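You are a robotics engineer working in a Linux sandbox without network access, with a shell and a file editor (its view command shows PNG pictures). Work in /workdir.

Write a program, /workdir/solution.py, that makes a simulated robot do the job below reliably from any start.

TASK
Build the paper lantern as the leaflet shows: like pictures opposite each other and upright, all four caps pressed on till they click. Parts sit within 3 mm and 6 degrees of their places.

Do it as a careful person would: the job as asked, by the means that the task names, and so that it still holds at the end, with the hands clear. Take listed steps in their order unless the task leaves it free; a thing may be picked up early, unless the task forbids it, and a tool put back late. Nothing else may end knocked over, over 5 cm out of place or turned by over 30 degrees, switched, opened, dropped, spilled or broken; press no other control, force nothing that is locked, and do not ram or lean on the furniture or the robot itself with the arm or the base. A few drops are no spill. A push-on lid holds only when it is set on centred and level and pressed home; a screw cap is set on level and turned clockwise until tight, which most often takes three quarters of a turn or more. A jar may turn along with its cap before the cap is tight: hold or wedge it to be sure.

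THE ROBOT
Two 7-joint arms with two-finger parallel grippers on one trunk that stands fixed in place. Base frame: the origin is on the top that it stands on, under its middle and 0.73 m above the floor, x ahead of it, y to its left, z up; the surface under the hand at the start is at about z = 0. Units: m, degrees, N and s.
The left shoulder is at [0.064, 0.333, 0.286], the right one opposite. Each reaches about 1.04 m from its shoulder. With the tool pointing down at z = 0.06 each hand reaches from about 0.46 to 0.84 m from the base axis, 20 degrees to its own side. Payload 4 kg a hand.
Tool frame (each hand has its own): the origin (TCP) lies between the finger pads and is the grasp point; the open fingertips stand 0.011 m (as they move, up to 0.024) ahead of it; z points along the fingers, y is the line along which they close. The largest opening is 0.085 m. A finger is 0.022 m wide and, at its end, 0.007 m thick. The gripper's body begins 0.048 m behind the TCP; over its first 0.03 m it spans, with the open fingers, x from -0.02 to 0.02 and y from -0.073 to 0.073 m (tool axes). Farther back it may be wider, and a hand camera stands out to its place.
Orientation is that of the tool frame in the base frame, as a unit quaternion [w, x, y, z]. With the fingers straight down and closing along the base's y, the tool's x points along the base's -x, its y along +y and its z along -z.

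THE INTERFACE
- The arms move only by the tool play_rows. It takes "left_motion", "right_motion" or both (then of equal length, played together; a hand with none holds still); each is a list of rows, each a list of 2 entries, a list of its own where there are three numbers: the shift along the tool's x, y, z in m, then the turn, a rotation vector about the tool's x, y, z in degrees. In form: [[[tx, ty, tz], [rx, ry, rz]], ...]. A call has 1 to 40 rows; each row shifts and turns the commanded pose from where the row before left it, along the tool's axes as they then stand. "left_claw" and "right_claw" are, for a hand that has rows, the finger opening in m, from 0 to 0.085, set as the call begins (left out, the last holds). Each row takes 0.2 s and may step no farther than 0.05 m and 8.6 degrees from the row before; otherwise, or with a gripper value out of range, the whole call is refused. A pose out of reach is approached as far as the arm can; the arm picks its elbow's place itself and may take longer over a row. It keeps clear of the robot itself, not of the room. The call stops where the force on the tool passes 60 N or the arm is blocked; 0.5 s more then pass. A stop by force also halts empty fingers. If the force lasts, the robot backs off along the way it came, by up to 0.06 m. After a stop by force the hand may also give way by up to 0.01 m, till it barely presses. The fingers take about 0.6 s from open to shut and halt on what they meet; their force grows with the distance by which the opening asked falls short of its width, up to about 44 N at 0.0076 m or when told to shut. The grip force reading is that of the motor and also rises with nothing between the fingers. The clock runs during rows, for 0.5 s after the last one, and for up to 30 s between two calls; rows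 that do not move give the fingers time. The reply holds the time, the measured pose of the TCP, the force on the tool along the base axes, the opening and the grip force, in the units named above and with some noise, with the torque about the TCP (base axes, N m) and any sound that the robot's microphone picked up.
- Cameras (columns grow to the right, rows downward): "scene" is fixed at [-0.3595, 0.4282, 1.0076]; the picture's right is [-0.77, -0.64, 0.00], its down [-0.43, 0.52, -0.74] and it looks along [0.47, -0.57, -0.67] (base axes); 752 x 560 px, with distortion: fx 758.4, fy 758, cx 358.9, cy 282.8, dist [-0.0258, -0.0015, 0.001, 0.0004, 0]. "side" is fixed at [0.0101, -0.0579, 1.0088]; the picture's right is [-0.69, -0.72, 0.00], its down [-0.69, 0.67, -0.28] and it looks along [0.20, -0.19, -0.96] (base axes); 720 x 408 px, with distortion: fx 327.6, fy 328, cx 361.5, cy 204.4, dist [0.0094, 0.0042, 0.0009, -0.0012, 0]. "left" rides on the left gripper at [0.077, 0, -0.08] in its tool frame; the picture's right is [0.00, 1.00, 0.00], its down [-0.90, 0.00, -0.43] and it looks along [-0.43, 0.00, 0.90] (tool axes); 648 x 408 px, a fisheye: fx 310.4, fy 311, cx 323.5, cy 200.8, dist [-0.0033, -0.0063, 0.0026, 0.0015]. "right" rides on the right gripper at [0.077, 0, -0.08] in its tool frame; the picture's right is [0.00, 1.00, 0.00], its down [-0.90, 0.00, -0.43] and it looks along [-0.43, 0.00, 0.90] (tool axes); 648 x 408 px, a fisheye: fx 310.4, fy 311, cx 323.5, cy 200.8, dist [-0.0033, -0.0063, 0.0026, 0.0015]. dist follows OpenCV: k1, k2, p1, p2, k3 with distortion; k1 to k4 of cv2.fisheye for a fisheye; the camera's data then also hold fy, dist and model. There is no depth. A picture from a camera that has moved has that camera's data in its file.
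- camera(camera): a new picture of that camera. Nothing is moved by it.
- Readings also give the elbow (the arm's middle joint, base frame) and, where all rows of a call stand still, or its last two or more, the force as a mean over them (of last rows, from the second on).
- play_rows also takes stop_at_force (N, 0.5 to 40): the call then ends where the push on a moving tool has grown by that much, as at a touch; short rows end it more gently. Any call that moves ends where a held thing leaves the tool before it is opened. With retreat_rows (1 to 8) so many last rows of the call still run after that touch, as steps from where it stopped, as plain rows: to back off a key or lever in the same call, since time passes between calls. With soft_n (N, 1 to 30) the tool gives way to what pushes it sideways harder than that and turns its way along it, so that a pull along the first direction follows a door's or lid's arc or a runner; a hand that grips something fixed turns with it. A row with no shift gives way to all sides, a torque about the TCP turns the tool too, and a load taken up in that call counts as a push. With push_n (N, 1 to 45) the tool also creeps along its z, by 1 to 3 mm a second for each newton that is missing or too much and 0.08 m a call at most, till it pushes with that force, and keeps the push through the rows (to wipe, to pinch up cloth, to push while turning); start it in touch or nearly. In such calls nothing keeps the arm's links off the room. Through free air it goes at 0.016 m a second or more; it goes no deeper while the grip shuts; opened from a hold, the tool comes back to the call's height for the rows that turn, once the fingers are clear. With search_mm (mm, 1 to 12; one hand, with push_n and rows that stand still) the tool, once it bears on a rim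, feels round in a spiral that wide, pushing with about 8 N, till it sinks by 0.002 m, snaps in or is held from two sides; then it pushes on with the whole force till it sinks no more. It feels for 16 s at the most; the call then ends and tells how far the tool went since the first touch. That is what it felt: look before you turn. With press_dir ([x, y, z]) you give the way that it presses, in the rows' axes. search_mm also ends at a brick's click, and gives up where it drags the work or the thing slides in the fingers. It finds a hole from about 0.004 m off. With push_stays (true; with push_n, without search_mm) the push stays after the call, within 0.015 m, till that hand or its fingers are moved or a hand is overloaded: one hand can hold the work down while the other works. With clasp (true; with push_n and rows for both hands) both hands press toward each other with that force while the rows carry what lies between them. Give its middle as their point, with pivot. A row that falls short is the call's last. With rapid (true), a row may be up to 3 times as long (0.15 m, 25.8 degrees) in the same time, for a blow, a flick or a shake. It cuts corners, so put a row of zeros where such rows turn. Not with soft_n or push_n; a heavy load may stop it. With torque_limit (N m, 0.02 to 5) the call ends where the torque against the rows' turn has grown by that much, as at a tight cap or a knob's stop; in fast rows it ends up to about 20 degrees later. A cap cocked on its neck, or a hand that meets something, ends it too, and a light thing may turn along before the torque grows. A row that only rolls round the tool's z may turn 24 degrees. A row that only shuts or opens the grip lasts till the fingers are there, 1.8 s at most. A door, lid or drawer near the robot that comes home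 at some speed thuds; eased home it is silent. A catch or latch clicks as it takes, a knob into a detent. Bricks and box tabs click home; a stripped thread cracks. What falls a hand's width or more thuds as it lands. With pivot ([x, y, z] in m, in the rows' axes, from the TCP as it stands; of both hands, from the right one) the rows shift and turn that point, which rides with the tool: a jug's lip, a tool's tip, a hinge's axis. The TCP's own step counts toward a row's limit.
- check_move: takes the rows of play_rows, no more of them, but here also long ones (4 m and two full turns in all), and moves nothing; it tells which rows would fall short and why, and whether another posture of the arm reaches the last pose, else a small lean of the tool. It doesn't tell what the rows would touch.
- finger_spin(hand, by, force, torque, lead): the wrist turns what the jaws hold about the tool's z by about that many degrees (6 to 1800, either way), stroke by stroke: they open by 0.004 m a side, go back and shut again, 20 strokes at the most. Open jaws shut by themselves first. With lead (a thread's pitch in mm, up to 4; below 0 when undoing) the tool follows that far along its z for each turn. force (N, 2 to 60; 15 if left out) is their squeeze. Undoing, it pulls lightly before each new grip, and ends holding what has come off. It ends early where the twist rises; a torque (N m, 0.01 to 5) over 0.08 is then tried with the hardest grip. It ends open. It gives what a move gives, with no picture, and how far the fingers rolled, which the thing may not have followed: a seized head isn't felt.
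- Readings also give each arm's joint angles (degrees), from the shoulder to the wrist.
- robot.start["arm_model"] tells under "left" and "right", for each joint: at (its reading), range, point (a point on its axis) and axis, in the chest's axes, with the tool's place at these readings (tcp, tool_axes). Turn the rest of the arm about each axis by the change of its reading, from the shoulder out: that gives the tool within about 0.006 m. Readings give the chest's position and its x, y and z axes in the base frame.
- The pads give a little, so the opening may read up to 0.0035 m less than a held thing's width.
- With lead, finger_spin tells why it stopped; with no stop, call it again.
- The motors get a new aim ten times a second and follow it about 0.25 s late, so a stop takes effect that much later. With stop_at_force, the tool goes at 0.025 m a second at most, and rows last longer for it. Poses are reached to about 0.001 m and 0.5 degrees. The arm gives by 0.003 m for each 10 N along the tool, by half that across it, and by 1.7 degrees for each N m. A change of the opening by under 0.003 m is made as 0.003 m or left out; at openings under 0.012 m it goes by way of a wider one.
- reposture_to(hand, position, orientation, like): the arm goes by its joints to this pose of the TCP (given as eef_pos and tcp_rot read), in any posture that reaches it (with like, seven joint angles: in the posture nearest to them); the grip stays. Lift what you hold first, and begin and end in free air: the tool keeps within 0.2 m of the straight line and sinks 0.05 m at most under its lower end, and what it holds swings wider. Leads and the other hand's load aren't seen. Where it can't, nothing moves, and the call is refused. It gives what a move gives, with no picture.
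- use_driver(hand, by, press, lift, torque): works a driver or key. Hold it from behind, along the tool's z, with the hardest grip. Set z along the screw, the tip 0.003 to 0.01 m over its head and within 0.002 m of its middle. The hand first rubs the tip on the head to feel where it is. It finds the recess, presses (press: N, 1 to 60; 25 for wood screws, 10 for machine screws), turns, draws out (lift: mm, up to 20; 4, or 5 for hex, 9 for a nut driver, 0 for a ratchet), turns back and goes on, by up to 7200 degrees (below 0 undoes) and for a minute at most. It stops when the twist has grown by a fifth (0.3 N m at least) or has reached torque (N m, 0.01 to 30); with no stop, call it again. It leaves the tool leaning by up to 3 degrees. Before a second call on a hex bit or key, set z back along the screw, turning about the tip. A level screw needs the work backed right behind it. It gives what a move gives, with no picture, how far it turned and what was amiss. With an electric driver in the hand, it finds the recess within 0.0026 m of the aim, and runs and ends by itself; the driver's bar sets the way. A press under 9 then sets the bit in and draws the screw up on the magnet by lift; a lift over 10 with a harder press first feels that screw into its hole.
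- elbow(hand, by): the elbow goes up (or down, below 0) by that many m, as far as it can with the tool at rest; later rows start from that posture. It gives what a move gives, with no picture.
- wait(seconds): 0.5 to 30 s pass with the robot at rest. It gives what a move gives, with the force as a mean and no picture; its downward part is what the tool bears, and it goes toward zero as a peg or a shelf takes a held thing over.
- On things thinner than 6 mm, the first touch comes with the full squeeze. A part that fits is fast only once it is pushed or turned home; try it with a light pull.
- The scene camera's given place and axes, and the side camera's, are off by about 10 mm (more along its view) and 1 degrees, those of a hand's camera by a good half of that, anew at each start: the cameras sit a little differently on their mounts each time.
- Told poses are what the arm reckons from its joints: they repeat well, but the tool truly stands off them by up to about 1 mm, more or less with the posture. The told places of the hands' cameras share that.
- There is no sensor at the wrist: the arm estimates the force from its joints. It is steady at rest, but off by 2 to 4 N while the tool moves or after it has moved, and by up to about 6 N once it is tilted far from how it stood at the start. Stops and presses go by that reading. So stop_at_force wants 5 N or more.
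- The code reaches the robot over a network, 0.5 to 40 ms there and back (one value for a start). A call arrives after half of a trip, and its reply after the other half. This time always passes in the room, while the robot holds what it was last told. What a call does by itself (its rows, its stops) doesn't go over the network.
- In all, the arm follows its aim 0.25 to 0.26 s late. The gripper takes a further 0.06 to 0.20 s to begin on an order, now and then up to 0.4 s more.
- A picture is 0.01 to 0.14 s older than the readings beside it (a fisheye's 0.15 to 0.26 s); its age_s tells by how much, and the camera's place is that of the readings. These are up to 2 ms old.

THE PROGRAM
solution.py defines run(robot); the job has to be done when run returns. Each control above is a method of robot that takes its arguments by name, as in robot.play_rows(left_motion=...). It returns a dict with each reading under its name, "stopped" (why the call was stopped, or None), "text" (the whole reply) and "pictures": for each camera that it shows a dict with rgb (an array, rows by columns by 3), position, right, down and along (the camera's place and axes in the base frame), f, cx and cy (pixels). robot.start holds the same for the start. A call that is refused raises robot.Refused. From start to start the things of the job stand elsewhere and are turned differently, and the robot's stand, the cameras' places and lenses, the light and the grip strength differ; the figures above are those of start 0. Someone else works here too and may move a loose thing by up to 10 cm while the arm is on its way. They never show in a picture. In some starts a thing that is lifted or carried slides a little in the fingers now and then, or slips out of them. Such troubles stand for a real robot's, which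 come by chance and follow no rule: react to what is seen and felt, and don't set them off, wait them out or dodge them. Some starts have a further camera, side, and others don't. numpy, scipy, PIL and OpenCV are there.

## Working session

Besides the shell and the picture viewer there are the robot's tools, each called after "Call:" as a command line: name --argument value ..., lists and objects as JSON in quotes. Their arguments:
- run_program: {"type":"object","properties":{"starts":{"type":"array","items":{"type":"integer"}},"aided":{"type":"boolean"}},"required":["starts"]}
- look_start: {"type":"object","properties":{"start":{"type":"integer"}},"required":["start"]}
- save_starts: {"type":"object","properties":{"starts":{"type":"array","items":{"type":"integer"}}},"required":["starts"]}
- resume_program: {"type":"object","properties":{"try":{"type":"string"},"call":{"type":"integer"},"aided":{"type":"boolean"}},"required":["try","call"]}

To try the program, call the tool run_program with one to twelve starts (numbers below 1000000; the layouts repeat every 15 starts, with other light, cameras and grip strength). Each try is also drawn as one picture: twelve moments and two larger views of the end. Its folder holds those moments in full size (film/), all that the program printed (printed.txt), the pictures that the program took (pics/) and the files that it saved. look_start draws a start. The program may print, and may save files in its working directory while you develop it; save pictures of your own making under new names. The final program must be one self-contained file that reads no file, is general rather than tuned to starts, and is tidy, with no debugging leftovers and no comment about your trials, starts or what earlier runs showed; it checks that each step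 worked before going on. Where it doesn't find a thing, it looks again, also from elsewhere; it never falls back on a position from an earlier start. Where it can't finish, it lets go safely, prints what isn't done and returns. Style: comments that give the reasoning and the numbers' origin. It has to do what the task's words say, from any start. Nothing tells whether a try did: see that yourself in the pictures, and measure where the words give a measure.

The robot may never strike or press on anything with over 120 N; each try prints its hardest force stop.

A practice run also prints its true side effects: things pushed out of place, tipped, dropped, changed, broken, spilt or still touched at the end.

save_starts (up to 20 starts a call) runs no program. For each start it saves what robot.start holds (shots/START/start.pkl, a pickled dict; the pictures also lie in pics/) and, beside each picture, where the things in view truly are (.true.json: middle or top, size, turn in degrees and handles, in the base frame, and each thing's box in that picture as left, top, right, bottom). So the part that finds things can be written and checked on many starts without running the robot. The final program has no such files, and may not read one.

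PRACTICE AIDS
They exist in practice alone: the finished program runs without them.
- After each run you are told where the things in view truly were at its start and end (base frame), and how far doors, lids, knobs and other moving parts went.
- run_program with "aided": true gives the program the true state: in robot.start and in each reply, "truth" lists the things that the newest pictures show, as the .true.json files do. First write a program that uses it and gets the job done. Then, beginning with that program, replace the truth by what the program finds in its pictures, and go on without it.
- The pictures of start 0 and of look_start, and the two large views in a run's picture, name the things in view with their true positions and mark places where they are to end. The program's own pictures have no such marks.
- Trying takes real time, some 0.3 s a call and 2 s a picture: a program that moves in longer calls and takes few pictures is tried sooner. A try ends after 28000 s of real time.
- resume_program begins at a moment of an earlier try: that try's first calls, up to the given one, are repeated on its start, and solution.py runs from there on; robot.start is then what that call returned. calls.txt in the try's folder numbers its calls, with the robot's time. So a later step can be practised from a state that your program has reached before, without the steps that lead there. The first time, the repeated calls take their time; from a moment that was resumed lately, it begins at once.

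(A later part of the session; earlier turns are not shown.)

```bash
cd /workdir; cat src/60_cell.py src/40_plans.py
```

```text
# ------------------------------------------------------------------------------- knowing the table

def modelled(kind, pose=np.eye(4)):
    """A thing at a pose; a rack comes with its four parts."""
    thing = Thing(kind, pose)
    return [thing] + [Thing(part, seat.pose, seat) for part, seats in thing.seats.items() for seat in seats
                      if kind != 'base']


def stands_in(part, seat):
    """Whether a part sits right in a seat. A cap stands up to 3 mm proud until it is pressed."""
    proud = shift(z=np.clip(part.place[2] - seat.pose[2, 3], 0, 0.003) * (part.kind == 'cap'))
    return any(near(proud @ seat.pose @ twin, part.pose, 0.003, 5) for twin in twins_of(part))


def groove_signs(views, post, things):
    """For the post's faces toward +x, +y, -x and -y: how much darker the middle is, and how well seen."""
    sums, weights = np.zeros(4), np.zeros(4)
    heights = np.linspace(0.06, SHOULDER - 0.006, 14)
    for view, (number, yaw) in itertools.product(views, enumerate(QUARTERS)):
        face = post.pose @ turn('z', yaw)
        toward = carry(inverse(face), [view.eye])[0]
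        facing = toward[0] / np.hypot(*toward[:2])
        points = carry(face, [(0.01, y, z) for z in heights for y in (-0.0066, 0, 0.0066)])
        seen = view.sees(points, things).reshape(-1, 3).all(1)
        if facing > 0.4 and toward[0] > 0.035 and seen.sum() > 2:
            light = np.log(sample(view.image, view.pixels(points).reshape(-1, 3, 2)).mean(-1)[seen])
            weight = facing ** 2 * seen.sum() * toward[0] / length(toward - (0, 0, 0.1)) ** 2
            sums[number] += weight * np.median(light[:, ::2].min(1) - light[:, 1])
            weights[number] += weight
    return sums / np.maximum(weights, 1e-9), weights


def picture_on(views, panel, things):
    """Which picture a panel shows, or None if too little of it is in sight."""
    paper = np.array([(x, 0, z) for x in np.linspace(-0.036, 0.036, 13) for z in np.linspace(0.03, 0.115, 15)])
    counts = {'toadstool': 0.0, 'fir': 0.0}
    for view in views:
        toward = unit(carry(inverse(panel.pose), [view.eye])[0] - (0, 0, 0.07))
        points = carry(panel.pose, paper + (0, 0.0025 * np.sign(toward[1]), 0))
        pixels = view.pixels(points[view.sees(points, things)])[None]
        if abs(toward[1]) > 0.15 and pixels.size:
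            for name in counts:
                counts[name] += sample(view.colour(name), pixels).sum()
    best = max(counts, key=counts.get)
    return best if counts[best] > 6 and counts[best] > 0.8 * sum(counts.values()) else None


class Cell:
    """The robot and what it knows of the table."""

    def __init__(self, robot):
        self.robot, self.readings = robot, robot.start
        self.hands = [Hand(self, side) for side in ('left', 'right')]
        self.things = []
        self.lost = []          # groups of things that are not where they were
        self.doubted = None     # a place that has to be looked at before going on
        self.table = None
        self.spots = []         # places of the table that were seen bare
        self.clicks = 0         # how many have been heard

    def call(self, control, **arguments):
        try:
            self.readings = getattr(self.robot, control)(**arguments)
        except self.robot.Refused as refusal:
            raise OutOfReach(f'{control} was refused: {refusal}') from None
        self.clicks += any(line.startswith('heard') and ('snap' in line or 'click' in line)
                           for line in self.readings['text'].splitlines())
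        return self.readings

    def all(self, kind):
        return [thing for thing in self.things if thing.kind == kind]

    @property
    def base(self):
        return self.all('base')[0]

    def family(self, host):
        """A thing and the parts that stand in it."""
        return [host] + [thing for thing in self.things if thing.host is host]

    def lose(self, thing):
        """Takes a thing, with what stands in it, out of the model until it is found again."""
        group, thing.seat = self.family(thing), None
        self.things = [other for other in self.things if other not in group]
        self.lost.append(group)

    def seat_of(self, part):
        """The seat that a part stands in; where it stands askew, one that only tells how far to lift it."""
        for seat in (seat for host in self.things for seat in host.seats.get(part.kind, ())):
            x, y, z = part.place - place_of(seat.pose)
            if np.hypot(x, y) < 0.008 and -0.005 < z < seat.entry and part.pose[2, 2] > 0.9:
                if stands_in(part, seat):
                    return seat
                return Seat(seat.host, inverse(seat.host.pose) @ part.pose, seat.entry)
        return None

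    def has_room(self, thing):
        """Whether a thing can be where it is thought to be: in a seat, or for the most part outside of all others."""
        inside = [solid.holds(carry(inverse(other.pose) @ thing.pose, thing.core()))
                  for other, solid in pieces_of(self.things) if other is not thing]
        return not inside or np.any(inside, 0).mean() < 0.2 or self.seat_of(thing) is not None

    def stands_out(self, views, group):
        """Whether a find has room and an outline of its own; else it may be a piece of something of its colour."""
        things = [thing for thing in self.things if thing not in group] + group
        return self.has_room(group[0]) and sum(len(outline(view, group, things)[0]) for view in views) > 4 * FEW

    def spare_seats(self, part):
        """Where a part can be set down outside the lantern: in its rack, or on the table."""
        others, handling = [thing for thing in self.things if thing is not part], HANDLING[part.kind]
        for rack in self.all(part.kind + ' rack'):
            for seat in rack.seats[part.kind]:
                if all(length(thing.place - place_of(seat.pose)) > 0.01 for thing in self.things):
                    yield from (Seat(rack, seat.local @ turn('z', yaw), seat.entry)
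                                for yaw in (QUARTERS if part.kind == 'post' else [0]))
        for rest in handling.rests:
            rest = part.laid_flat(rest)
            rest[:2, 3] -= carry(rest, part.core()).mean(0)[:2]
            taken = []
            for spot in self.spots:
                room = gaps_to(others, np.array([(*spot, 0.025)]), 0, far=0.15, table=False)[0]
                if len(taken) < 5 and room > length(carry(rest, part.skin())[:, :2]).max() + 0.025 and all(
                        length(spot - other) > 0.1 for other in taken):
                    taken.append(spot)
                    yield from (Seat(None, on_table(*spot, yaw) @ rest, 0.004)
                                for yaw in (QUARTERS if rest[2, 2] < 0.5 else [0]))

    def look_round(self, place, distance, bearings, slant=40):
        """Pictures of a place from several sides, by the free hand that has it best within reach."""
        hands = sorted(self.hands, key=lambda hand: abs(length((place - hand.arm.foot)[:2]) - 0.42)
                       + (hand.held is not None))
        views = (next(filter(None, (hand.view_of(place, distance, slant, bearing) for hand in hands)), None)
                 for bearing in bearings)
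        return list(filter(None, views))

    # ------------------------------------------------------------------------------ first look

    def sweep(self, radius, swings):
        """Overhead pictures round the foot of each arm; the long side of a picture lies outward."""
        views = []
        for hand in self.hands:
            for swing in swings:
                try:
                    hand.go(shift(*hand.arm.foot) @ turn('z', swing * hand.outward) @ shift(radius, 0, 0.43)
                            @ turn('z', 90) @ DOWN @ turn('y', 20), FULLY_OPEN if hand.held is None else None)
                except OutOfReach:
                    continue
                views.append(hand.steady_look())
        return [view for view in views if view.useful]

    def search(self, kind, count, views, rough=False):
        """Adds up to count things of a kind to the model: the likeliest whose outlines are there.

        In a rough search the cameras are too far off for outlines, so colour alone counts.
        """
        found, cell = [], 0.012 if kind == 'leaflet' or rough else 0.006 if kind in PERIODS else 0.004
        for pose, score in Map(views, self.things, (0.3, 0), 0.9, cell).candidates(modelled(kind), 2 * count + 1):
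            group = modelled(kind, pose)
            if rough:
                found.append((score * filling(views, group, self.things + group)[0], group))
            elif score > 0.5:
                agrees = best_fit(views, group, self.things + group, [(pose, FLAT, 10)])
                if agrees > (0.25 if kind == 'leaflet' else 0.4) and self.stands_out(views, group):
                    found.append((score ** 2 * agrees, group))
        for _, group in sorted(found, key=lambda entry: -entry[0]):
            if count and all(length(group[0].place - thing.place) > 0.018 for thing in self.all(kind)):
                self.things += group
                count -= 1

    def large_things(self):
        return [Guess(self.family(thing)) for thing in self.things if thing.kind in PERIODS]

    def level_cameras(self, views):
        """A first calibration: the pictures of the large things have to agree with each other."""
        for kind in PERIODS:
            self.search(kind, 1, views, rough=True)
        for reach in (24, 12):
            fit(views, self.large_things(), self.things, reach, self.hands)
        self.things = []

    def survey(self):
        """Finds everything. Large things come first: they calibrate the cameras for the small ones."""
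        for hand in self.hands:
            hand.rise()
        for hand in sorted(self.hands, key=lambda hand: -hand.tool[1, 3] * hand.outward):
            hand.park()
        views = []
        for sweep in SWEEPS:
            views += self.sweep(*sweep)
            if self.hands[0].doubt > 0.005:
                self.things = []
                self.level_cameras(views)
            for kind in PERIODS:
                if not self.all(kind):
                    self.search(kind, 1, views)
            if self.all('base'):
                if self.hands[0].doubt > 0.005:
                    self.calibrate(views)
                for kind in KIT:
                    if len(self.all(kind)) < KIT[kind]:
                        self.search(kind, KIT[kind] - len(self.all(kind)), views)
            missing = [kind for kind, count in KIT.items() if len(self.all(kind)) < count]
            if not missing:
                self.table = Map(views, self.things, (0.3, 0), 1.1, 0.01).table()
                self.spots = Map(views, [], (0.4, 0), 0.6, 0.02).bare_spots()
                return
        raise Stuck('not found: ' + ', '.join(missing))

    def calibrate(self, overview):
        """Finds how the cameras really sit on the hands.

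        Rolling the wrist swings a mount's error round while the things stay put, which tells the
        two apart; two distances tell a shift of the camera from a tilt.
        """
        fit(overview, self.large_things(), self.things, 10, self.hands)
        flat = [Guess([thing]) for thing in self.all('base') + self.all('crown')]
        for hand in self.hands[::-1]:
            target = self.base.place + (0, 0, BASE_TOP)
            views = [hand.view_of(target, distance, roll=roll) for distance, roll in
                     ((0.27, 130), (0.13, 135), (0.13, 45), (0.13, -45), (0.13, -135), (0.27, -50))]
            overview += filter(None, views)
            for reach in (12, 5):
                fit([view for view in overview if view.hand is hand], flat, self.things, reach, [hand])
            hand.doubt = 0.003
        fit(overview, self.large_things(), self.things, 8)

    def inspect(self, kind):
        """Looks at a rack from its sides until all of its parts are known."""
        rack, views = self.all(kind + ' rack')[0], []
        for side in (45, 225, 135, 315, 0, 180) if kind == 'post' else (90, 270, 60, 240, 120, 300):
            views += self.look_round(rack.place + (0, 0, 0.11), 0.14, [yaw_of(rack.pose) + side], 45)
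            if not self.verify(views, rack):
                self.review(rack.place)
                views = []
            if len(views) > 1:
                fit(views, [Guess([rack])] + [Guess([part], PLAY[kind], part.pose) for part in self.all(kind)],
                    self.things)
                unread = [part for part in self.all(kind) if not self.read(views, part)]
                pictures = [part.picture for part in self.all(kind) if part not in unread]
                if kind == 'panel' and len(unread) == 1 and len(set(pictures)) == 2:
                    unread.pop().picture = min(pictures, key=pictures.count)        # there are two of each
                if not unread:
                    return
        raise Stuck(f'could not tell the {kind}s apart')

    def read(self, views, part):
        """Reads which way round a post stands, or what a panel shows. Tells whether that is certain."""
        if part.kind == 'post':
            signs, weights = groove_signs(views, part, self.things)
            votes = np.clip(signs / GROOVE_DARK - 1, -1, 1) * weights / (weights + 5)
            scores = votes + np.roll(votes, -1)
            certain = np.diff(np.sort(scores))[-1] > 0.5
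            part.pose = part.pose @ turn('z', 90 * scores.argmax() * certain)
            return certain
        if part.kind == 'panel':
            picture = picture_on(views, part, self.things)
            part.picture = picture or part.picture
            return picture is not None
        return True

    # ----------------------------------------------------------------------------- second looks

    def verify(self, views, thing):
        """Corrects a thing by pictures, and tells whether it is still there; if not, it is lost.

        What the pictures show too little of is left as it is.
        """
        group, before = self.family(thing), thing.pose
        if filling(views, group, self.things)[1] < SPECK:
            return True
        if thing.host is None:
            score = best_fit(views, group, self.things, [(before, STEADY, 5), (before, FLAT, 12)])
        else:
            ways = [(before, SNUG if thing.host.kind == 'base' else PLAY[thing.kind], 4), (before, ASKEW, 10)]
            score = best_fit(views, group, self.things, ways, before, bonus=0.2) + 0.1
            if thing.kind == 'post' and not thing.built_in:
                self.read(views, thing)
            thing.seat = self.seat_of(thing)
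            if thing.seat in self.base.seats[thing.kind]:
                thing.pose = min(thing.seat.pose @ twins_of(thing), key=lambda pose: apart(pose, thing.pose)[1])
        if score < 0.4:
            self.lose(thing)
        return thing in self.things

    def review(self, place):
        """Looks again at the loose things round a place, and finds those that are lost."""
        views = self.look_round(place * (1, 1, 0) + (0, 0, 0.05), 0.22, (180, 60, 300))
        loose = [thing for thing in self.things if (thing.kind in HANDLING or thing.seats) and not thing.built_in
                 and all(thing is not hand.held for hand in self.hands) and length((thing.place - place)[:2]) < 0.25]
        for thing in sorted(loose, key=lambda thing: thing.host is not None):
            if thing in self.things:
                self.verify(views, thing)
        for group in sorted(self.lost, key=lambda group: -group[0].radius):
            if not self.find(group, views):
                print(f'A {group[0].kind} is nowhere to be seen.')
            self.lost.remove(group)

    def find(self, group, views):
        """Looks for a lost thing, round its last place first and then all over; tells whether it was found."""
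        thing, last = group[0], group[0].pose
        for sweep in (None, *SWEEPS):
            views = views + self.sweep(*sweep) if sweep else views
            masked = [other for other in self.things
                      if other.pale == thing.pale or other.kind == 'leaflet' or thing.seats]
            area = Map(views, masked, *(((0.3, 0), 0.9, 0.006) if sweep else (place_of(last), 0.3, 0.004)), self.table)
            if thing.seats:
                move_group(group, on_table(0, 0, yaw_of(last) - PERIODS[thing.kind] / 2))
                poses = [pose @ thing.pose for pose, _ in area.candidates(group, 3)]
            else:
                poses = self.seats_under(thing, last) + area.landings(thing, self.things, 0.06 if sweep else 0.22)
            self.things += group
            found = False
            try:
                tried = [(self.try_at(views, group, pose), thing.pose) for pose in poses]
                for score, pose in sorted(tried, key=lambda pair: -pair[0]):
                    move_group(group, pose)
                    if found := score > 0.25 and self.has_room(thing) and self.confirm(group):
                        return True
            finally:
                if not found:
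                    self.things = [other for other in self.things if other not in group]
                    move_group(group, last)
        return False

    def seats_under(self, part, last):
        """The poses in which a part would stand had it dropped straight into a seat."""
        return [min((seat.pose @ turn('z', yaw) for yaw in QUARTERS), key=lambda pose: apart(pose, last)[1])
                for host in self.things for seat in host.seats.get(part.kind, ())
                if length((seat.pose - last)[:2, 3]) < 0.015 and all(other.seat is not seat for other in self.things)]

    def try_at(self, views, group, pose):
        """Fits a thing near a pose, resting on the table if it can be, and either end first. Gives its agreement."""
        thing, results = group[0], []
        middle = shift(*np.vstack([solid.points for solid in thing.solids[:1]]).mean(0))
        flips = [np.eye(4)] + [middle @ turn('x', 180) @ inverse(middle)] * (thing.kind in ('post', 'candle', 'cap'))
        for start in pose @ np.array(flips):
            ways = [(thing.laid_flat(start), FLAT, 12), (start, FREE, 12)]
            results.append((best_fit(views, group, self.things, ways[:1] if thing.seats else ways), thing.pose))
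        score, pose = max(results, key=lambda result: result[0])
        move_group(group, pose)
        return score

    def confirm(self, group):
        """Takes close pictures of a thing that seems to be found, and tells whether it is that thing."""
        thing = group[0]
        across = np.degrees(np.arctan2(thing.pose[1, 2], thing.pose[0, 2])) + 90
        views = self.look_round(thing.middle, 0.15, across + np.array([0, 180, 90]))
        if self.try_at(views, group, thing.pose) < 0.45 or not self.stands_out(views, group):
            return False
        for bearing in (45, 225, 135, 315):
            if not self.read(views, thing):
                views += self.look_round(thing.middle, 0.12, [across + bearing], 55)
        thing.seat = self.seat_of(thing)
        return True


KIT = {'leaflet': 1, 'panel rack': 1, 'post rack': 1, 'base': 1, 'crown': 1, 'candle': 1, 'cap': 4}
SWEEPS = [(0.36, (-62, -20, 25, 70)), (0.5, (-40, 0, 45, 90)), (0.27, (-70, -35, 5, 50, 110))]     # radius, swings
SNUG = (0.0007, 0.0007, 0.0003, 0.5, 0.5, 0.7)      # the play of a part in the lantern
ASKEW = (0.002, 0.002, 0.006, 3, 3, 3)      # a part that did not go home
GROOVE_DARK = 0.4       # about half of what a groove is darker than the wood beside it, as a logarithm
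PLAY = {'post': (0.001, 0.001, 0, 0.7, 0.7, 2), 'panel': (0.002, 0.001, 0, 2, 0, 0.7)}      # in their racks


# -------------------------------------------------------------------------------- choosing a grip

class Handling:
    """How one kind of part is held and put in."""

    def __init__(self, width, spots, yaws, standoff, push, twins, rests):
        self.width = width          # between the pads
        self.spots = spots          # where the middle of the pads' last 22 mm may lie, best first
        self.yaws = yaws            # directions in which the fingers may close on it
        self.standoff = standoff    # the hand looks from so far behind the grip, clear of the part
        self.push = push            # the force that tells that it goes no farther into its seat
        self.twins = [turn('z', yaw) for yaw in twins]      # turns that leave it the same
        self.rests = rests          # attitudes in which it may be set down on the table
        self.opening = width + 0.022


ROUND = range(0, 360, 30)
STANDING, LYING = np.eye(4), turn('x', 90)
HANDLING = {
    'candle': Handling(0.040, [shift(z=0.034)], ROUND, 0.075, 8, ROUND, [STANDING, LYING]),
    'post': Handling(0.020, [shift(z=0.123)], QUARTERS, 0.080, 12, [0], [LYING]),
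    'panel': Handling(0.005, [shift(x, 0, 0.110) for x in (0, -0.015, 0.015)], (0, 180), 0.075, 12, (0, 180), []),
    'crown': Handling(0.030, [turn('z', a) @ shift(x, 0.061, 0.006) for x in (0, -0.012, 0.012) for a in QUARTERS],
                      (0, 180), 0.075, 12, QUARTERS, [STANDING]),
    'cap': Handling(0.022, [shift(z=0.008)], ROUND, 0.055, 8, ROUND, [STANDING, LYING]),
}
HOVER = 0.018       # a part waits so far over the mouth of its seat, and is lifted so far over what held it


def twins_of(part):
    """Turns that leave a part the same; a round one may have any yaw."""
    return turn('z', np.arange(0, 360, 2)) if part.solids[0].round else HANDLING[part.kind].twins


def grips(thing):
    """Tool poses in the thing's frame that grip it as it lies, and how awkward each is.

    The hand may lean about the line that the fingers close along; that keeps the pads flat on the
    part and brings places near the arm's foot or far from it within reach.
    """
    handling, found, costs = HANDLING[thing.kind], [], []
    pad = fingertips(handling.width) - 0.011
    corners = [(x, y, pad + 0.011) for x in (-0.011, 0.011) for y in (-handling.width / 2, handling.width / 2)]
    for spot, yaw, lean in itertools.product(handling.spots, handling.yaws, range(-180, 180, 15)):
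        tool = thing.pose @ spot @ turn('z', yaw) @ DOWN @ turn('y', lean) @ shift(z=-pad)
        rise = max(0, 0.002 - carry(tool, corners)[:, 2].min())         # fingertips stay off the table
        if tool[2, 2] < -0.2 and abs(tool[2, 1]) < 0.75 and rise < 0.0125:
            found.append(inverse(thing.pose) @ shift(z=rise) @ tool)
            costs.append(lean_of(tool) + 600 * abs((inverse(spot) @ shift())[0, 3]))
    return np.array(found).reshape(-1, 4, 4), np.array(costs)


def way_in(tool, handling, rise):
    """The straight moves at a grip or a release: backed off, there, and risen with the part."""
    return np.stack([tool @ shift(z=-handling.standoff), tool @ shift(z=-handling.standoff / 2), tool,
                     shift(z=rise / 2) @ tool, shift(z=rise) @ tool], -3)


def lift_height(thing):
    """How far a thing has to go straight up to come free of what it stands in."""
    return HOVER + (0.01 if thing.seat is None else thing.seat.entry)


class Move:
    """One way to bring a thing to a seat: grip is the tool's pose in the thing's frame, twin the
    turn by which the thing ends up in its seat."""

    def __init__(self, hand, thing, grip, seat, twin, cost):
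        self.hand, self.thing, self.grip, self.seat, self.twin, self.cost = hand, thing, grip, seat, twin, cost

    @property
    def goal(self):
        return self.seat.pose @ self.twin

    def path(self, room):
        """The free path of the tool from over the thing to over its seat, or None."""
        ends = [shift(z=lift_height(self.thing)) @ self.thing.pose, shift(z=self.seat.entry + HOVER) @ self.goal]
        balls = np.vstack([hand_balls(HANDLING[self.thing.kind].width), held_balls(self.thing, self.grip)])
        return room.route(*room.arm.solve(np.array(ends) @ self.grip), balls)


def usable_grips(hand, room, thing):
    """The grips that a hand can take, their costs and their joint angles. room must not hold the thing."""
    handling = HANDLING[thing.kind]
    if hand.held is thing:
        return hand.grip[None], np.zeros(1), room.arm.solve(way_in(hand.tool[None], handling, 0)[:, 2:])
    balls = hand_balls(handling.opening)
    held, costs = grips(thing)
    picks = way_in(thing.pose @ held, handling, lift_height(thing))
    itself = gaps_to([thing], carry(picks[:, :3], balls[:, :3]), balls[:, 3]).min((1, 2)) > 0.001
    good = itself & room.allows(picks, balls, 0.001).all(1)
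    return held[good], costs[good], room.arm.solve(picks[good])


def moves_to(hand, room, thing, usable, seat):
    """The moves by which one hand may bring a thing to a seat, best first.

    Both ends are tested here, the path between them is not.
    """
    handling, arm = HANDLING[thing.kind], room.arm
    held, costs, picks = usable
    tools = (seat.pose @ np.array(handling.twins))[:, None] @ held
    ends = way_in(tools, handling, seat.entry + HOVER)
    q = arm.solve(ends)
    slack = np.minimum(arm.slack(q).min(-1), arm.slack(picks).min(-1))
    travel = np.abs(q[..., -1, :] - picks[:, -1]) @ (0.03, 0, 0, 0, 0.05, 0, 0.04)
    costs = costs + lean_of(tools) + travel + 1.5 * np.maximum(0, 12 - slack)
    order = [np.unravel_index(i, costs.shape) for i in np.argsort(costs, axis=None) if slack.flat[i] > 0]
    balls = hand_balls(handling.width + 0.014)
    for first in range(0, len(order), 20):
        batch = order[first:first + 20]
        for at, clear in zip(batch, room.allows(np.array([ends[at] for at in batch]), balls, 0.001).all(1)):
            if clear and not hand.avoids(tools[at]) and not hand.avoids(thing.pose @ held[at[1]]):
                yield Move(hand, thing, held[at[1]], seat, handling.twins[at[0]], costs[at])


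def best_move(hands, things, seats, patience=12):
    """The move to make next, when any of the things may go to any of the seats; or None.

    All things are paired with seats at once, so that the last ones are still within one arm's
    reach. The hardest pair goes first, while there is most room round the seats.
    """
    offers = {}
    for row, thing in enumerate(things):
        able = [hand for hand in hands if hand.held is thing] or hands
        rooms = [hand.room([thing], planning=True) for hand in able]
        usable = [usable_grips(hand, room, thing) for hand, room in zip(able, rooms)]
        for column, seat in enumerate(seats):
            moves = [moves_to(hand, room, thing, held, seat) for hand, room, held in zip(able, rooms, usable)]
            offers[row, column] = heapq.merge(*moves, key=lambda move: move.cost)
    best = {pair: next(moves, None) for pair, moves in offers.items()}
    for _ in range(patience):
        costs = np.full((len(things), len(seats)), 1000.0)
        for pair, move in best.items():
            costs[pair] = move.cost if move else costs[pair]
        pairs = [pair for pair in zip(*linear_sum_assignment(costs ** 2)) if best[pair]]
        if not pairs:
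            break
        pair = max(pairs, key=lambda pair: costs[pair])
        move = best[pair]
        if move.path(move.hand.room([move.thing], planning=True)) is not None:
            return move
        best[pair] = next(offers[pair], None)
    return None
```

```bash
cd /workdir; cat src/50_hands.py src/20_arms.py
```

```text
# ----------------------------------------------------------------------------------------- moving

STILL = [[0, 0, 0], [0, 0, 0]]
FULLY_OPEN = 0.085
CAMERA = (0.077, 0, -0.08)      # in the tool frame


def spaced(poses, pace, twist=8.0):
    """Poses along a path, evenly spaced at no more than pace and twist, without its start."""
    steps = np.array([step_between(a, b) for a, b in zip(poses, poses[1:])])
    effort = np.maximum(length(steps[:, :3]) / pace, np.degrees(length(steps[:, 3:])) / twist) + 1e-9
    marks = np.r_[0, np.cumsum(effort)]
    at = np.interp(np.linspace(0, marks[-1], int(marks[-1]) + 2)[1:], marks, np.arange(len(marks)))
    whole = np.minimum(at.astype(int), len(steps) - 1)
    return [poses[i] @ nudge(steps[i] * share) for i, share in zip(whole, at - whole)]


def rows_through(poses):
    steps = [step_between(a, b) for a, b in zip(poses, poses[1:])]
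    return [[step[:3].tolist(), np.degrees(step[3:]).tolist()] for step in steps]


class Hand:
    """One arm with its gripper and camera."""

    def __init__(self, cell, side):
        self.cell, self.side = cell, side
        self.arm = Arm(cell.robot.start['arm_model'][side], np.array(cell.robot.start['chest position']))
        self.outward = np.sign(self.arm.foot[1])
        self.mount, self.doubt = np.eye(4), 0.008       # the camera's error, and what may be left of it
        self.held = self.grip = None                    # the thing in the fingers, the tool's pose in its frame
        self.barred = []                                # tool poses that the arm has failed to take

    def reading(self, name):
        return self.cell.readings[f'{self.side}_{name}']

    @property
    def tool(self):
        pose = shift(*self.reading('eef_pos'))
        pose[:3, :3] = Rotation.from_quat(np.roll(self.reading('tcp_rot'), -1)).as_matrix()
        return pose

    @property
    def joints(self):
        return np.array(self.reading('joint angles')) * self.arm.signs

    @property
    def other(self):
        return next(hand for hand in self.cell.hands if hand is not self)

    def avoids(self, tool):
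        return any(near(tool, barred, 0.008, 12) for barred in self.barred)

    def raised(self, swing, roll=0.0):
        """A posture with the fingers 0.45 m up, well over the leaflet, the tallest thing."""
        return np.array([swing, 5, 0, 75, 0, 100, roll], float)

    @property
    def parked(self):
        return self.raised(75 * self.outward)

    def room(self, without=(), planning=False):
        """This arm's surroundings; for planning ahead, the other arm counts as parked."""
        things = [thing for thing in self.cell.things if thing is not self.held and thing not in without]
        return Room(self.arm, things, self.other.arm, self.other.parked if planning else self.other.joints)

    def tool_balls(self, opening=None):
        """The hand with what it holds, its fingers both as they stand and at another opening."""
        balls = [hand_balls(gap) for gap in (self.reading('opening'), opening) if gap is not None]
        return np.vstack(balls + ([] if self.held is None else [held_balls(self.held, self.grip)]))

    def balls(self):
        """The whole arm as it stands."""
        own = hand_balls(self.reading('opening'))
        points, radii = self.arm.balls(self.joints, own)
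        points[:len(own)] = carry(self.tool, own[:, :3])
        column = np.c_[np.linspace(self.arm.foot, self.arm.shoulder, 9), np.full(9, 0.048)]
        return np.vstack([np.c_[points, radii], column])

    def look(self):
        picture = self.cell.robot.camera(camera=self.side)['pictures'][self.side]
        mast = [np.c_[np.linspace(a, b, 30), np.full(30, radius)] for a, b, radius in Room.MAST]
        return View(picture, self, np.vstack([self.balls(), self.other.balls(), *mast]))

    # -------------------------------------------------------------------------------- rows

    def command(self, control, **arguments):
        """Makes a call that moves this hand and tells whether it was stopped. A held thing has to be there still."""
        stopped = self.cell.call(control, **arguments)['stopped'] or ''
        if self.held is not None:
            self.held.pose = self.tool @ inverse(self.grip)
            if 'left the tool' in stopped or not self.holds(self.held):
                thing, self.held = self.held, None
                self.cell.lose(thing)
                raise Trouble(f'the {thing.kind} slipped out of the {self.side} hand')
        return bool(stopped)

    def play(self, rows, opening=None, **guards):
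        """Plays rows and tells whether they were stopped."""
        claw = {} if opening is None else {f'{self.side}_claw': float(np.clip(opening, 0, FULLY_OPEN))}
        return any(self.command('play_rows', **{f'{self.side}_motion': rows[first:first + 40]}, **claw, **guards)
                   for first in range(0, len(rows), 40))

    def holds(self, thing):
        """The pads give by up to 3.5 mm, and the motor must be pressing."""
        width = HANDLING[thing.kind].width
        return max(0.0008, width - 0.005) < self.reading('opening') < width + 0.004 and self.reading('grasp_force') > 6

    def set_fingers(self, opening):
        self.play([STILL] * 2, opening)

    def grasp(self, thing):
        """Shuts the fingers on a thing, which then sits midway between them."""
        self.play([STILL] * 4, 0)
        if not self.holds(thing):
            raise Trouble(f'the fingers did not get hold of the {thing.kind}')
        self.held, self.grip, thing.seat = thing, inverse(thing.pose) @ self.tool, None

    def straight(self, target, pace=0.03):
        if self.play(rows_through([self.tool, *spaced([self.tool, target], pace)])):
            raise Trouble(f'the {self.side} hand was stopped: {self.cell.readings["stopped"]}')

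    def settle(self, target):
        """Goes to a pose close by, and takes out what the joints' friction leaves over."""
        for _ in range(4):
            if not near(self.tool, target, 0.00035, 0.25):
                self.straight(target, 0.015)
        if not near(self.tool, target, 0.002, 1.5):
            raise OutOfReach(f'the {self.side} hand does not come to its place')

    def feel(self, target, force):
        """Goes toward a pose slowly, and tells whether it was stopped by a touch."""
        return self.play(rows_through([self.tool, *spaced([self.tool, target], 0.005)]), stop_at_force=force)

    def can_follow(self, poses):
        """Asks the robot whether it can take the tool through these poses from where it is."""
        poses = [self.tool, *poses]
        reply = self.cell.robot.check_move(**{f'{self.side}_motion': rows_through(poses)})
        return 'every row is in reach' in reply['text']

    # -------------------------------------------------------------------------------- paths

    def posture(self):
        """The elbow-up posture for the tool's present pose, its roll counted as the wrist stands."""
        q = self.arm.solve(self.tool)
        q[6] = self.joints[6] + wrap(q[6] - self.joints[6])
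        return q

    def travel(self, target, opening=None):
        """Takes the tool to a pose along a free path; the fingers open or shut on the way."""
        legs = self.room().route(self.posture(), self.arm.solve(target), self.tool_balls(opening))
        if legs is None or self.avoids(target):
            raise OutOfReach(f'no free path for the {self.side} hand')
        legs[0][0], legs[-1][-1] = self.tool, target
        if not self.can_follow(thinned(np.vstack(legs))):
            raise OutOfReach(f'the {self.side} arm cannot follow its path')
        # The motors lag, so the tool rests for a row between legs rather than cut the corner.
        pace = 0.045 if self.held is None else 0.03
        rows = [row for leg in legs for row in rows_through([leg[0], *spaced(leg, pace)]) + [STILL]]
        if self.play(rows, opening) or not near(self.tool, target, 0.012, 6):
            self.barred.append(target)
            self.cell.doubted = place_of(self.tool)
            raise Trouble(f'the {self.side} hand did not arrive: {self.cell.readings["stopped"]}')

    def reposture(self, q):
        """Goes by the joints to a raised posture; this undoes the drift of the elbow in rows.

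        The tool may leave the straight line by 0.2 m only, so a long swing is made in parts.
        """
        self.rise()
        start = self.raised(*self.posture()[[0, 6]])
        for stop in np.linspace(start, q, int(abs(q[0] - start[0]) // 75) + 2)[1:]:
            tool = self.arm.chain(stop)[2]
            self.command('reposture_to', hand=self.side, position=place_of(tool).tolist(),
                         orientation=np.roll(Rotation.from_matrix(tool[:3, :3]).as_quat(), 1).tolist(),
                         like=(stop * self.arm.signs).tolist())

    def rise(self):
        """Takes the hand up to where it may move by its joints, as that can sink by 0.05 m."""
        if carry(self.tool, self.tool_balls()[:, :3])[:, 2].min() > 0.33 and lean_of(self.tool) < 35:
            return
        q = self.posture()
        for swing, roll in itertools.product((0, -25, 25), (q[6], 0.7 * q[6])):
            try:
                return self.travel(self.arm.chain(self.raised(np.clip(q[0] + swing, -150, 150), roll))[2])
            except OutOfReach:
                continue
        self.straight(shift(z=max(0.03, 0.37 - self.tool[2, 3])) @ self.tool)

    def park(self):
        if np.abs(self.joints - self.parked).max() > 10:
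            try:
                self.reposture(self.parked)
            except OutOfReach:
                self.travel(self.arm.chain(self.parked)[2])

    def go(self, target, opening=None):
        """Takes the tool to a pose, by way of a fresh posture if the present one does not serve."""
        self.other.park()
        if self.held is not None or abs(self.joints[2]) < 45:
            try:
                return self.travel(target, opening)
            except OutOfReach:
                pass
        q = self.arm.solve(target)
        self.reposture(self.raised(np.clip(q[0] * self.outward, -70, 150) * self.outward, q[6]))
        self.travel(target, opening)

    def aim_at(self, target, distance, opening, slant=0.0, bearing=0.0, roll=None):
        """Aims the fingers at a point and tells whether the hand got there. They point straight down
        as nearly as the arm can, or else the camera looks from slant degrees toward bearing.
        """
        grid = np.array([(s, b, r, d) for s in (0, 12, 24, 36, 48) for b in (ROUND if s else [0])
                         for r in ROUND for d in (distance, 1.4 * distance)], float)
        back = np.tile(np.eye(4), (len(grid), 1, 1))
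        back[:, 2, 3] = -grid[:, 3]
        poses = shift(*target) @ turn('z', grid[:, 1]) @ turn('y', grid[:, 0]) @ turn('z', grid[:, 2]) @ DOWN @ back
        q = self.arm.solve(poses)
        wished = (turn('z', bearing) @ turn('y', slant))[:3, 2]
        sight = unit(carry(poses, [CAMERA if slant else (0, 0, 0)])[:, 0] - target)
        costs = np.degrees(np.arccos(np.clip(sight @ wished, -1, 1))) + 0.15 * grid[:, 0] + 12 * (grid[:, 3] > distance)
        costs += 0.03 * np.abs(q[:, 6] - self.joints[6]) if roll is None else 0.4 * np.abs(q[:, 6] - roll)
        costs += np.maximum(0, 10 - self.arm.slack(q))
        poses = poses[np.argsort(costs)]
        for pose in poses[self.room(planning=True).allows(poses, self.tool_balls(opening), 0.02)][:6]:
            try:
                self.go(pose, opening)
                return True
            except OutOfReach:
                continue
        return False

    def view_of(self, target, distance, slant=0.0, bearing=0.0, roll=None):
        """A picture of a point, or None."""
        if self.aim_at(target, distance, FULLY_OPEN if self.held is None else None, slant, bearing, roll):
            return self.steady_look()
        return None

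    def steady_look(self):
        """A picture is up to 0.26 s older than its pose, so the arm first comes to rest."""
        self.play([STILL])
        return self.look()


def thinned(poses, count=30):
    """No more than count poses of a path, its end among them."""
    return list(poses[np.unique(np.linspace(0, len(poses) - 1, count + 1).round().astype(int))[1:]])


# ------------------------------------------------------------------------------ arms and free room

def fingertips(opening):
    """How far the fingertips stand ahead of the TCP: they swing on links 57 mm long."""
    return np.sqrt(0.05715 ** 2 - (opening / 2 - 0.0049) ** 2) - 0.032


def hand_balls(opening):
    """The hand and wrist as balls (x, y, z, radius) in the tool frame, drawn round their outline."""
    tip, gap, balls = fingertips(opening), opening / 2, []
    for side in (-1, 1):
        balls += [(x, side * (gap + 0.004), tip - 0.004, 0.004) for x in (-0.008, 0, 0.008)]
        balls += [(x, side * (gap + 0.007), tip - back, 0.007)
                  for x in (-0.005, 0.005) for back in (0.013, 0.024, 0.035)]
        balls += [(x, side * (gap + out), tip - 0.05, 0.011) for x in (-0.007, 0.007) for out in (0.009, 0.022)]
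        balls += [(0, side * (0.039 + 0.55 * gap), tip - 0.072, 0.016),
                  (0, side * (0.052 + 0.2 * gap), -0.075, 0.016)]
    balls += [(0, y, z, 0.021) for y in (-0.022, 0, 0.022) for z in (-0.069, -0.092)]       # palm
    balls += [(0, 0, z, 0.043) for z in (-0.128, -0.165, -0.2, -0.24, -0.28)]               # body and wrist
    balls += [(0.083, 0, -0.1, 0.022), (0.055, 0, -0.118, 0.012)]                           # camera
    balls += [(-0.043, 0, -0.104, 0.025)]                                                   # box opposite
    balls += [(0.058, y, -0.157, 0.022) for y in (-0.03, 0, 0.03)]                          # wrist module
    return np.array(balls)


def held_balls(thing, grip):
    """A held thing as balls of no size in the tool frame; grip is the tool's pose in the thing's."""
    points = carry(inverse(grip), thing.skin())
    return np.c_[points, np.zeros(len(points))]


def gap_to_rod(points, start, end, radius):
    """Distance of points (..., n, 3) from a rod with round ends (..., 3)."""
    start, along = start[..., None, :], (end - start)[..., None, :]
    share = np.clip(((points - start) * along).sum(-1) / (along ** 2).sum(-1), 0, 1)
    return length(points - start - share[..., None] * along) - radius


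def gaps_to(things, points, radii, far=0.04, table=True):
    """Distance of balls from the things and the table; exact up to far."""
    flat, radii = points.reshape(-1, 3), np.broadcast_to(radii, points.shape[:-1]).ravel()
    low = np.flatnonzero(flat[:, 2] - radii < 0.3 + far)
    gaps = flat[:, 2] - radii if table else np.full(len(flat), far)
    for thing in things:
        near = low[length(flat[low] - thing.place) < thing.radius + radii[low] + far]
        for solid in thing.solids if len(near) else ():
            if not solid.mark:
                local = np.abs(carry(inverse(thing.pose @ solid.frame), flat[near]))
                if solid.round:
                    local[:, 0], local[:, 1] = np.hypot(local[:, 0], local[:, 1]), -1
                out = local - solid.half
                gap = length(np.maximum(out, 0)) + np.minimum(out.max(1), 0) - radii[near]
                gaps[near] = np.minimum(gaps[near], gap)
    return gaps.reshape(points.shape[:-1])


class Arm:
    """Shoulder, elbow and wrist of one arm. Angles count about +z and +y of the upright arm."""

    THICK = 0.055       # radius that takes in the links and their joint housings

    def __init__(self, model, chest):
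        points, axes = np.array(model['point']) + chest, np.array(model['axis'])
        self.shoulder = np.array([points[0, 0], points[0, 1], points[1, 2]])
        self.foot = self.shoulder * (1, 1, 0)
        links = np.diff([self.foot, points[1], points[3], points[5], np.array(model['tcp']) + chest], axis=0)
        self.upper, self.fore, self.hand = length(links[1:])
        self.signs = np.ones(7)
        self.signs[::2] = np.sign((axes[::2] * links).sum(1))
        self.low, self.high = np.array(model['range']).T

    def chain(self, q):
        """Elbow, wrist and tool pose for rows of joint angles."""
        q = np.asarray(q, float).T
        elbow = shift(*self.shoulder) @ turn('z', q[0]) @ turn('y', q[1]) @ turn('z', q[2]) @ shift(z=self.upper)
        wrist = elbow @ turn('y', q[3]) @ turn('z', q[4]) @ shift(z=self.fore)
        tool = wrist @ turn('y', q[5]) @ turn('z', q[6] + 180) @ shift(z=self.hand)
        return place_of(elbow), place_of(wrist), tool

    def solve(self, tool):
        """Joint angles with the elbow straight up; out of reach, the elbow comes out stretched."""
        x, y, z = np.moveaxis(place_of(tool) - self.hand * tool[..., :3, 2] - self.shoulder, -1, 0)
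        span = x * x + y * y + z * z - self.upper ** 2 - self.fore ** 2
        bend = np.arccos(np.clip(span / (2 * self.upper * self.fore), -1, 1))
        lean = (np.arctan2(np.hypot(x, y), z)
                - np.arctan2(self.fore * np.sin(bend), self.upper + self.fore * np.cos(bend)))
        swing = np.arctan2(y, x)
        m = turn('y', -np.degrees(lean + bend)) @ turn('z', -np.degrees(swing)) @ tool @ turn('z', 180)
        return np.degrees(np.stack([swing, lean, 0 * lean, bend, np.arctan2(m[..., 1, 2], m[..., 0, 2]),
                                    np.arccos(np.clip(m[..., 2, 2], -1, 1)),
                                    np.arctan2(m[..., 2, 1], -m[..., 2, 0])], -1))

    def slack(self, q):
        """Degrees left to the nearest limit, after a reserve for the arm's own choice of elbow.

        A stretched elbow or wrist counts as a limit too: rows do not get through there.
        """
        low = np.maximum(self.low + (10, 5, 0, 0, 0, 0, 12), (-180, -180, -180, 15, -100, 15, -180))
        high = np.minimum(self.high - (10, 5, 0, 3, 0, 3, 12), (180, 180, 180, 180, 100, 180, 180))
        return np.minimum(q - low, high - q).min(-1)

    def balls(self, q, tool_balls):
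        """Centres (..., n, 3) and radii of hand, wrist, forearm and upper arm, in that order."""
        elbow, wrist, tool = self.chain(q)
        links = [wrist + (elbow - wrist) * t for t in np.linspace(0, 1, 6)]
        links += [elbow + (self.shoulder - elbow) * t for t in np.linspace(0, 1, 9)[1:-1]]
        return (np.concatenate([carry(tool, tool_balls[:, :3]), np.stack(links, -2)], -2),
                np.r_[tool_balls[:, 3], np.full(len(links), self.THICK)])


class Room:
    """What one arm has to keep clear of: the table, the things on it, the mast and both arms."""

    MAST = [(np.array([0, 0, 0.0]), np.array([0, 0, 0.05]), 0.055),           # clamp between the arms
            (np.array([0, 0, 0.08]), np.array([-0.22, 0, 1.0]), 0.03)]        # the mast leans back
    ROBOT_GAP = 0.01        # the arm's own guard wants more room than its outline takes

    def __init__(self, arm, things, other_arm, other_q):
        self.arm, self.things = arm, things
        elbow, wrist, tool = other_arm.chain(other_q)
        self.rods = self.MAST + [(other_arm.foot, other_arm.shoulder, Arm.THICK),
                                 (other_arm.shoulder, elbow, Arm.THICK), (elbow, wrist, Arm.THICK),
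                                 (wrist, place_of(tool) - 0.05 * tool[:3, 2], 0.09)]

    def clearance(self, q, tool_balls):
        """Least distance of the arm from anything, for rows of joint angles.

        Parts far from the fingertips are known less well, so they are taken up to 8 mm larger.
        """
        arm, n = self.arm, len(tool_balls)
        points, radii = arm.balls(q.reshape(-1, 7), tool_balls)
        radii = radii + np.clip(0.25 * (radii - 0.008), 0, 0.008)
        gap = gaps_to(self.things, points, radii).min(-1)
        for start, end, radius in self.rods:
            gap = np.minimum(gap, (gap_to_rod(points, start, end, radius + self.ROBOT_GAP) - radii).min(-1))
        own = gap_to_rod(points[:, :n], arm.foot, arm.shoulder, 0.048)
        own = np.minimum(own, gap_to_rod(points[:, :n], arm.shoulder, points[:, n + 5], Arm.THICK))
        return np.minimum(gap, (own - radii[:n]).min(-1)).reshape(q.shape[:-1])

    def allows(self, poses, tool_balls, margin):
        """For a stack of tool poses: whether each is within reach and clear by margin."""
        q = self.arm.solve(poses)
        good = self.arm.slack(q) > 0
        if good.any():
            good[good] = self.clearance(q[good], tool_balls) > margin
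        return good

    def route(self, start, end, tool_balls, margin=0.015):
        """A free path between two sets of joint angles, as legs of tool poses, or None.

        Legs are straight in joint space, which keeps them within the limits and bends them round
        the arm's own foot. Where an end lies closer to something than margin, the margin grows
        from there along the way.
        """
        arm, ends = self.arm, np.array([start, end])
        at_ends = np.minimum(self.clearance(ends, tool_balls), margin) - 0.001
        end_places = place_of(arm.chain(ends)[2])

        def free(q):
            away = length(place_of(arm.chain(q)[2])[:, None] - end_places) + 0.002 * np.abs(q[:, 6:] - ends[:, 6])
            return self.clearance(q, tool_balls) > np.minimum(margin, (at_ends + 0.15 * away).min(1))

        for stops in itertools.chain(self.detours(start, end), self.rambles(start, end, free)):
            legs = [self.leg(a, b) for a, b in zip(stops, stops[1:])]
            q = np.vstack(legs)
            if free(q[::4]).all() and free(q).all():
                return [arm.chain(leg)[2] for leg in legs]
        return None

    def detours(self, start, end):
        """Plain paths as lists of stops: straight first, then lifted and bent outward more and more."""
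        arm = self.arm

        def moved(q, height, out=0):
            tool = arm.chain(q)[2]
            outward = unit((place_of(tool) - arm.shoulder) * (1, 1, 0))
            via = arm.solve(shift(*(outward * out + (0, 0, max(0, height - tool[2, 3])))) @ tool)
            via[6] = q[6] + wrap(via[6] - q[6])
            return via

        yield start, end
        for height in np.arange(min(arm.chain(q)[2][2, 3] for q in (start, end)), 0.56, 0.035):
            first, last = moved(start, height), moved(end, height)
            choices = [[first], [last], [first, last]]
            for out in (0, 0.08, -0.08, 0.16, -0.16):
                half = moved((start + end) / 2, height, out)
                choices += [[half], [first, half, last]]
            yield from ([start, *vias, end] for vias in choices if all(arm.slack(via) > 0 for via in vias))

    def rambles(self, start, end, free):
        """A path for tight places: trees grow from both ends toward chance postures until they meet."""
        chance, weights = np.random.default_rng(0), np.array([1, 1, 0, 1, 0.5, 0.5, 0.2])
        trees = [[[start]], [[end]]]            # each branch lists its stops from the root on

        def grow(tree, aim):
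            branch = min(tree, key=lambda stops: length((stops[-1] - aim) * weights))
            leg = self.leg(branch[-1], aim)
            reached = np.argmin(np.r_[free(leg[1:]), False])
            tree += [branch + [leg[n]] for n in {reached // 2, reached} if n]
            return branch + [leg[reached]], reached == len(leg) - 1

        for count in range(400):
            aim = start + (end - start) * chance.uniform() + chance.normal(0, 1, 7) * (20, 0, 0, 0, 10, 0, 25)
            aim[1], aim[3] = chance.uniform(-25, 55), 144 - abs(chance.normal(0, 40))
            aim[5] = 180 - aim[1] - aim[3] + chance.normal(10, 25)      # fingers roughly down
            if self.arm.slack(aim) > 0:
                one = grow(trees[count % 2], aim)[0]
                other, met = grow(trees[1 - count % 2], one[-1])
                if met:
                    stops, short = (one + other[::-1] if count % 2 == 0 else other + one[::-1]), [0]
                    while short[-1] < len(stops) - 1:
                        short.append(next((n for n in range(len(stops) - 1, short[-1], -1)
                                           if free(self.leg(stops[short[-1]], stops[n])).all()), short[-1] + 1))
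                    yield [stops[n] for n in short]

    def leg(self, start, end):
        """Joint angles from start to end, about 15 mm or 5 degrees of the tool apart."""
        tool = self.arm.chain(np.linspace(start, end, 5))[2]
        count = max(length(np.diff(place_of(tool), axis=0)).sum() / 0.015, np.abs(end - start).max() / 5)
        return np.linspace(start, end, int(count) + 2)
```

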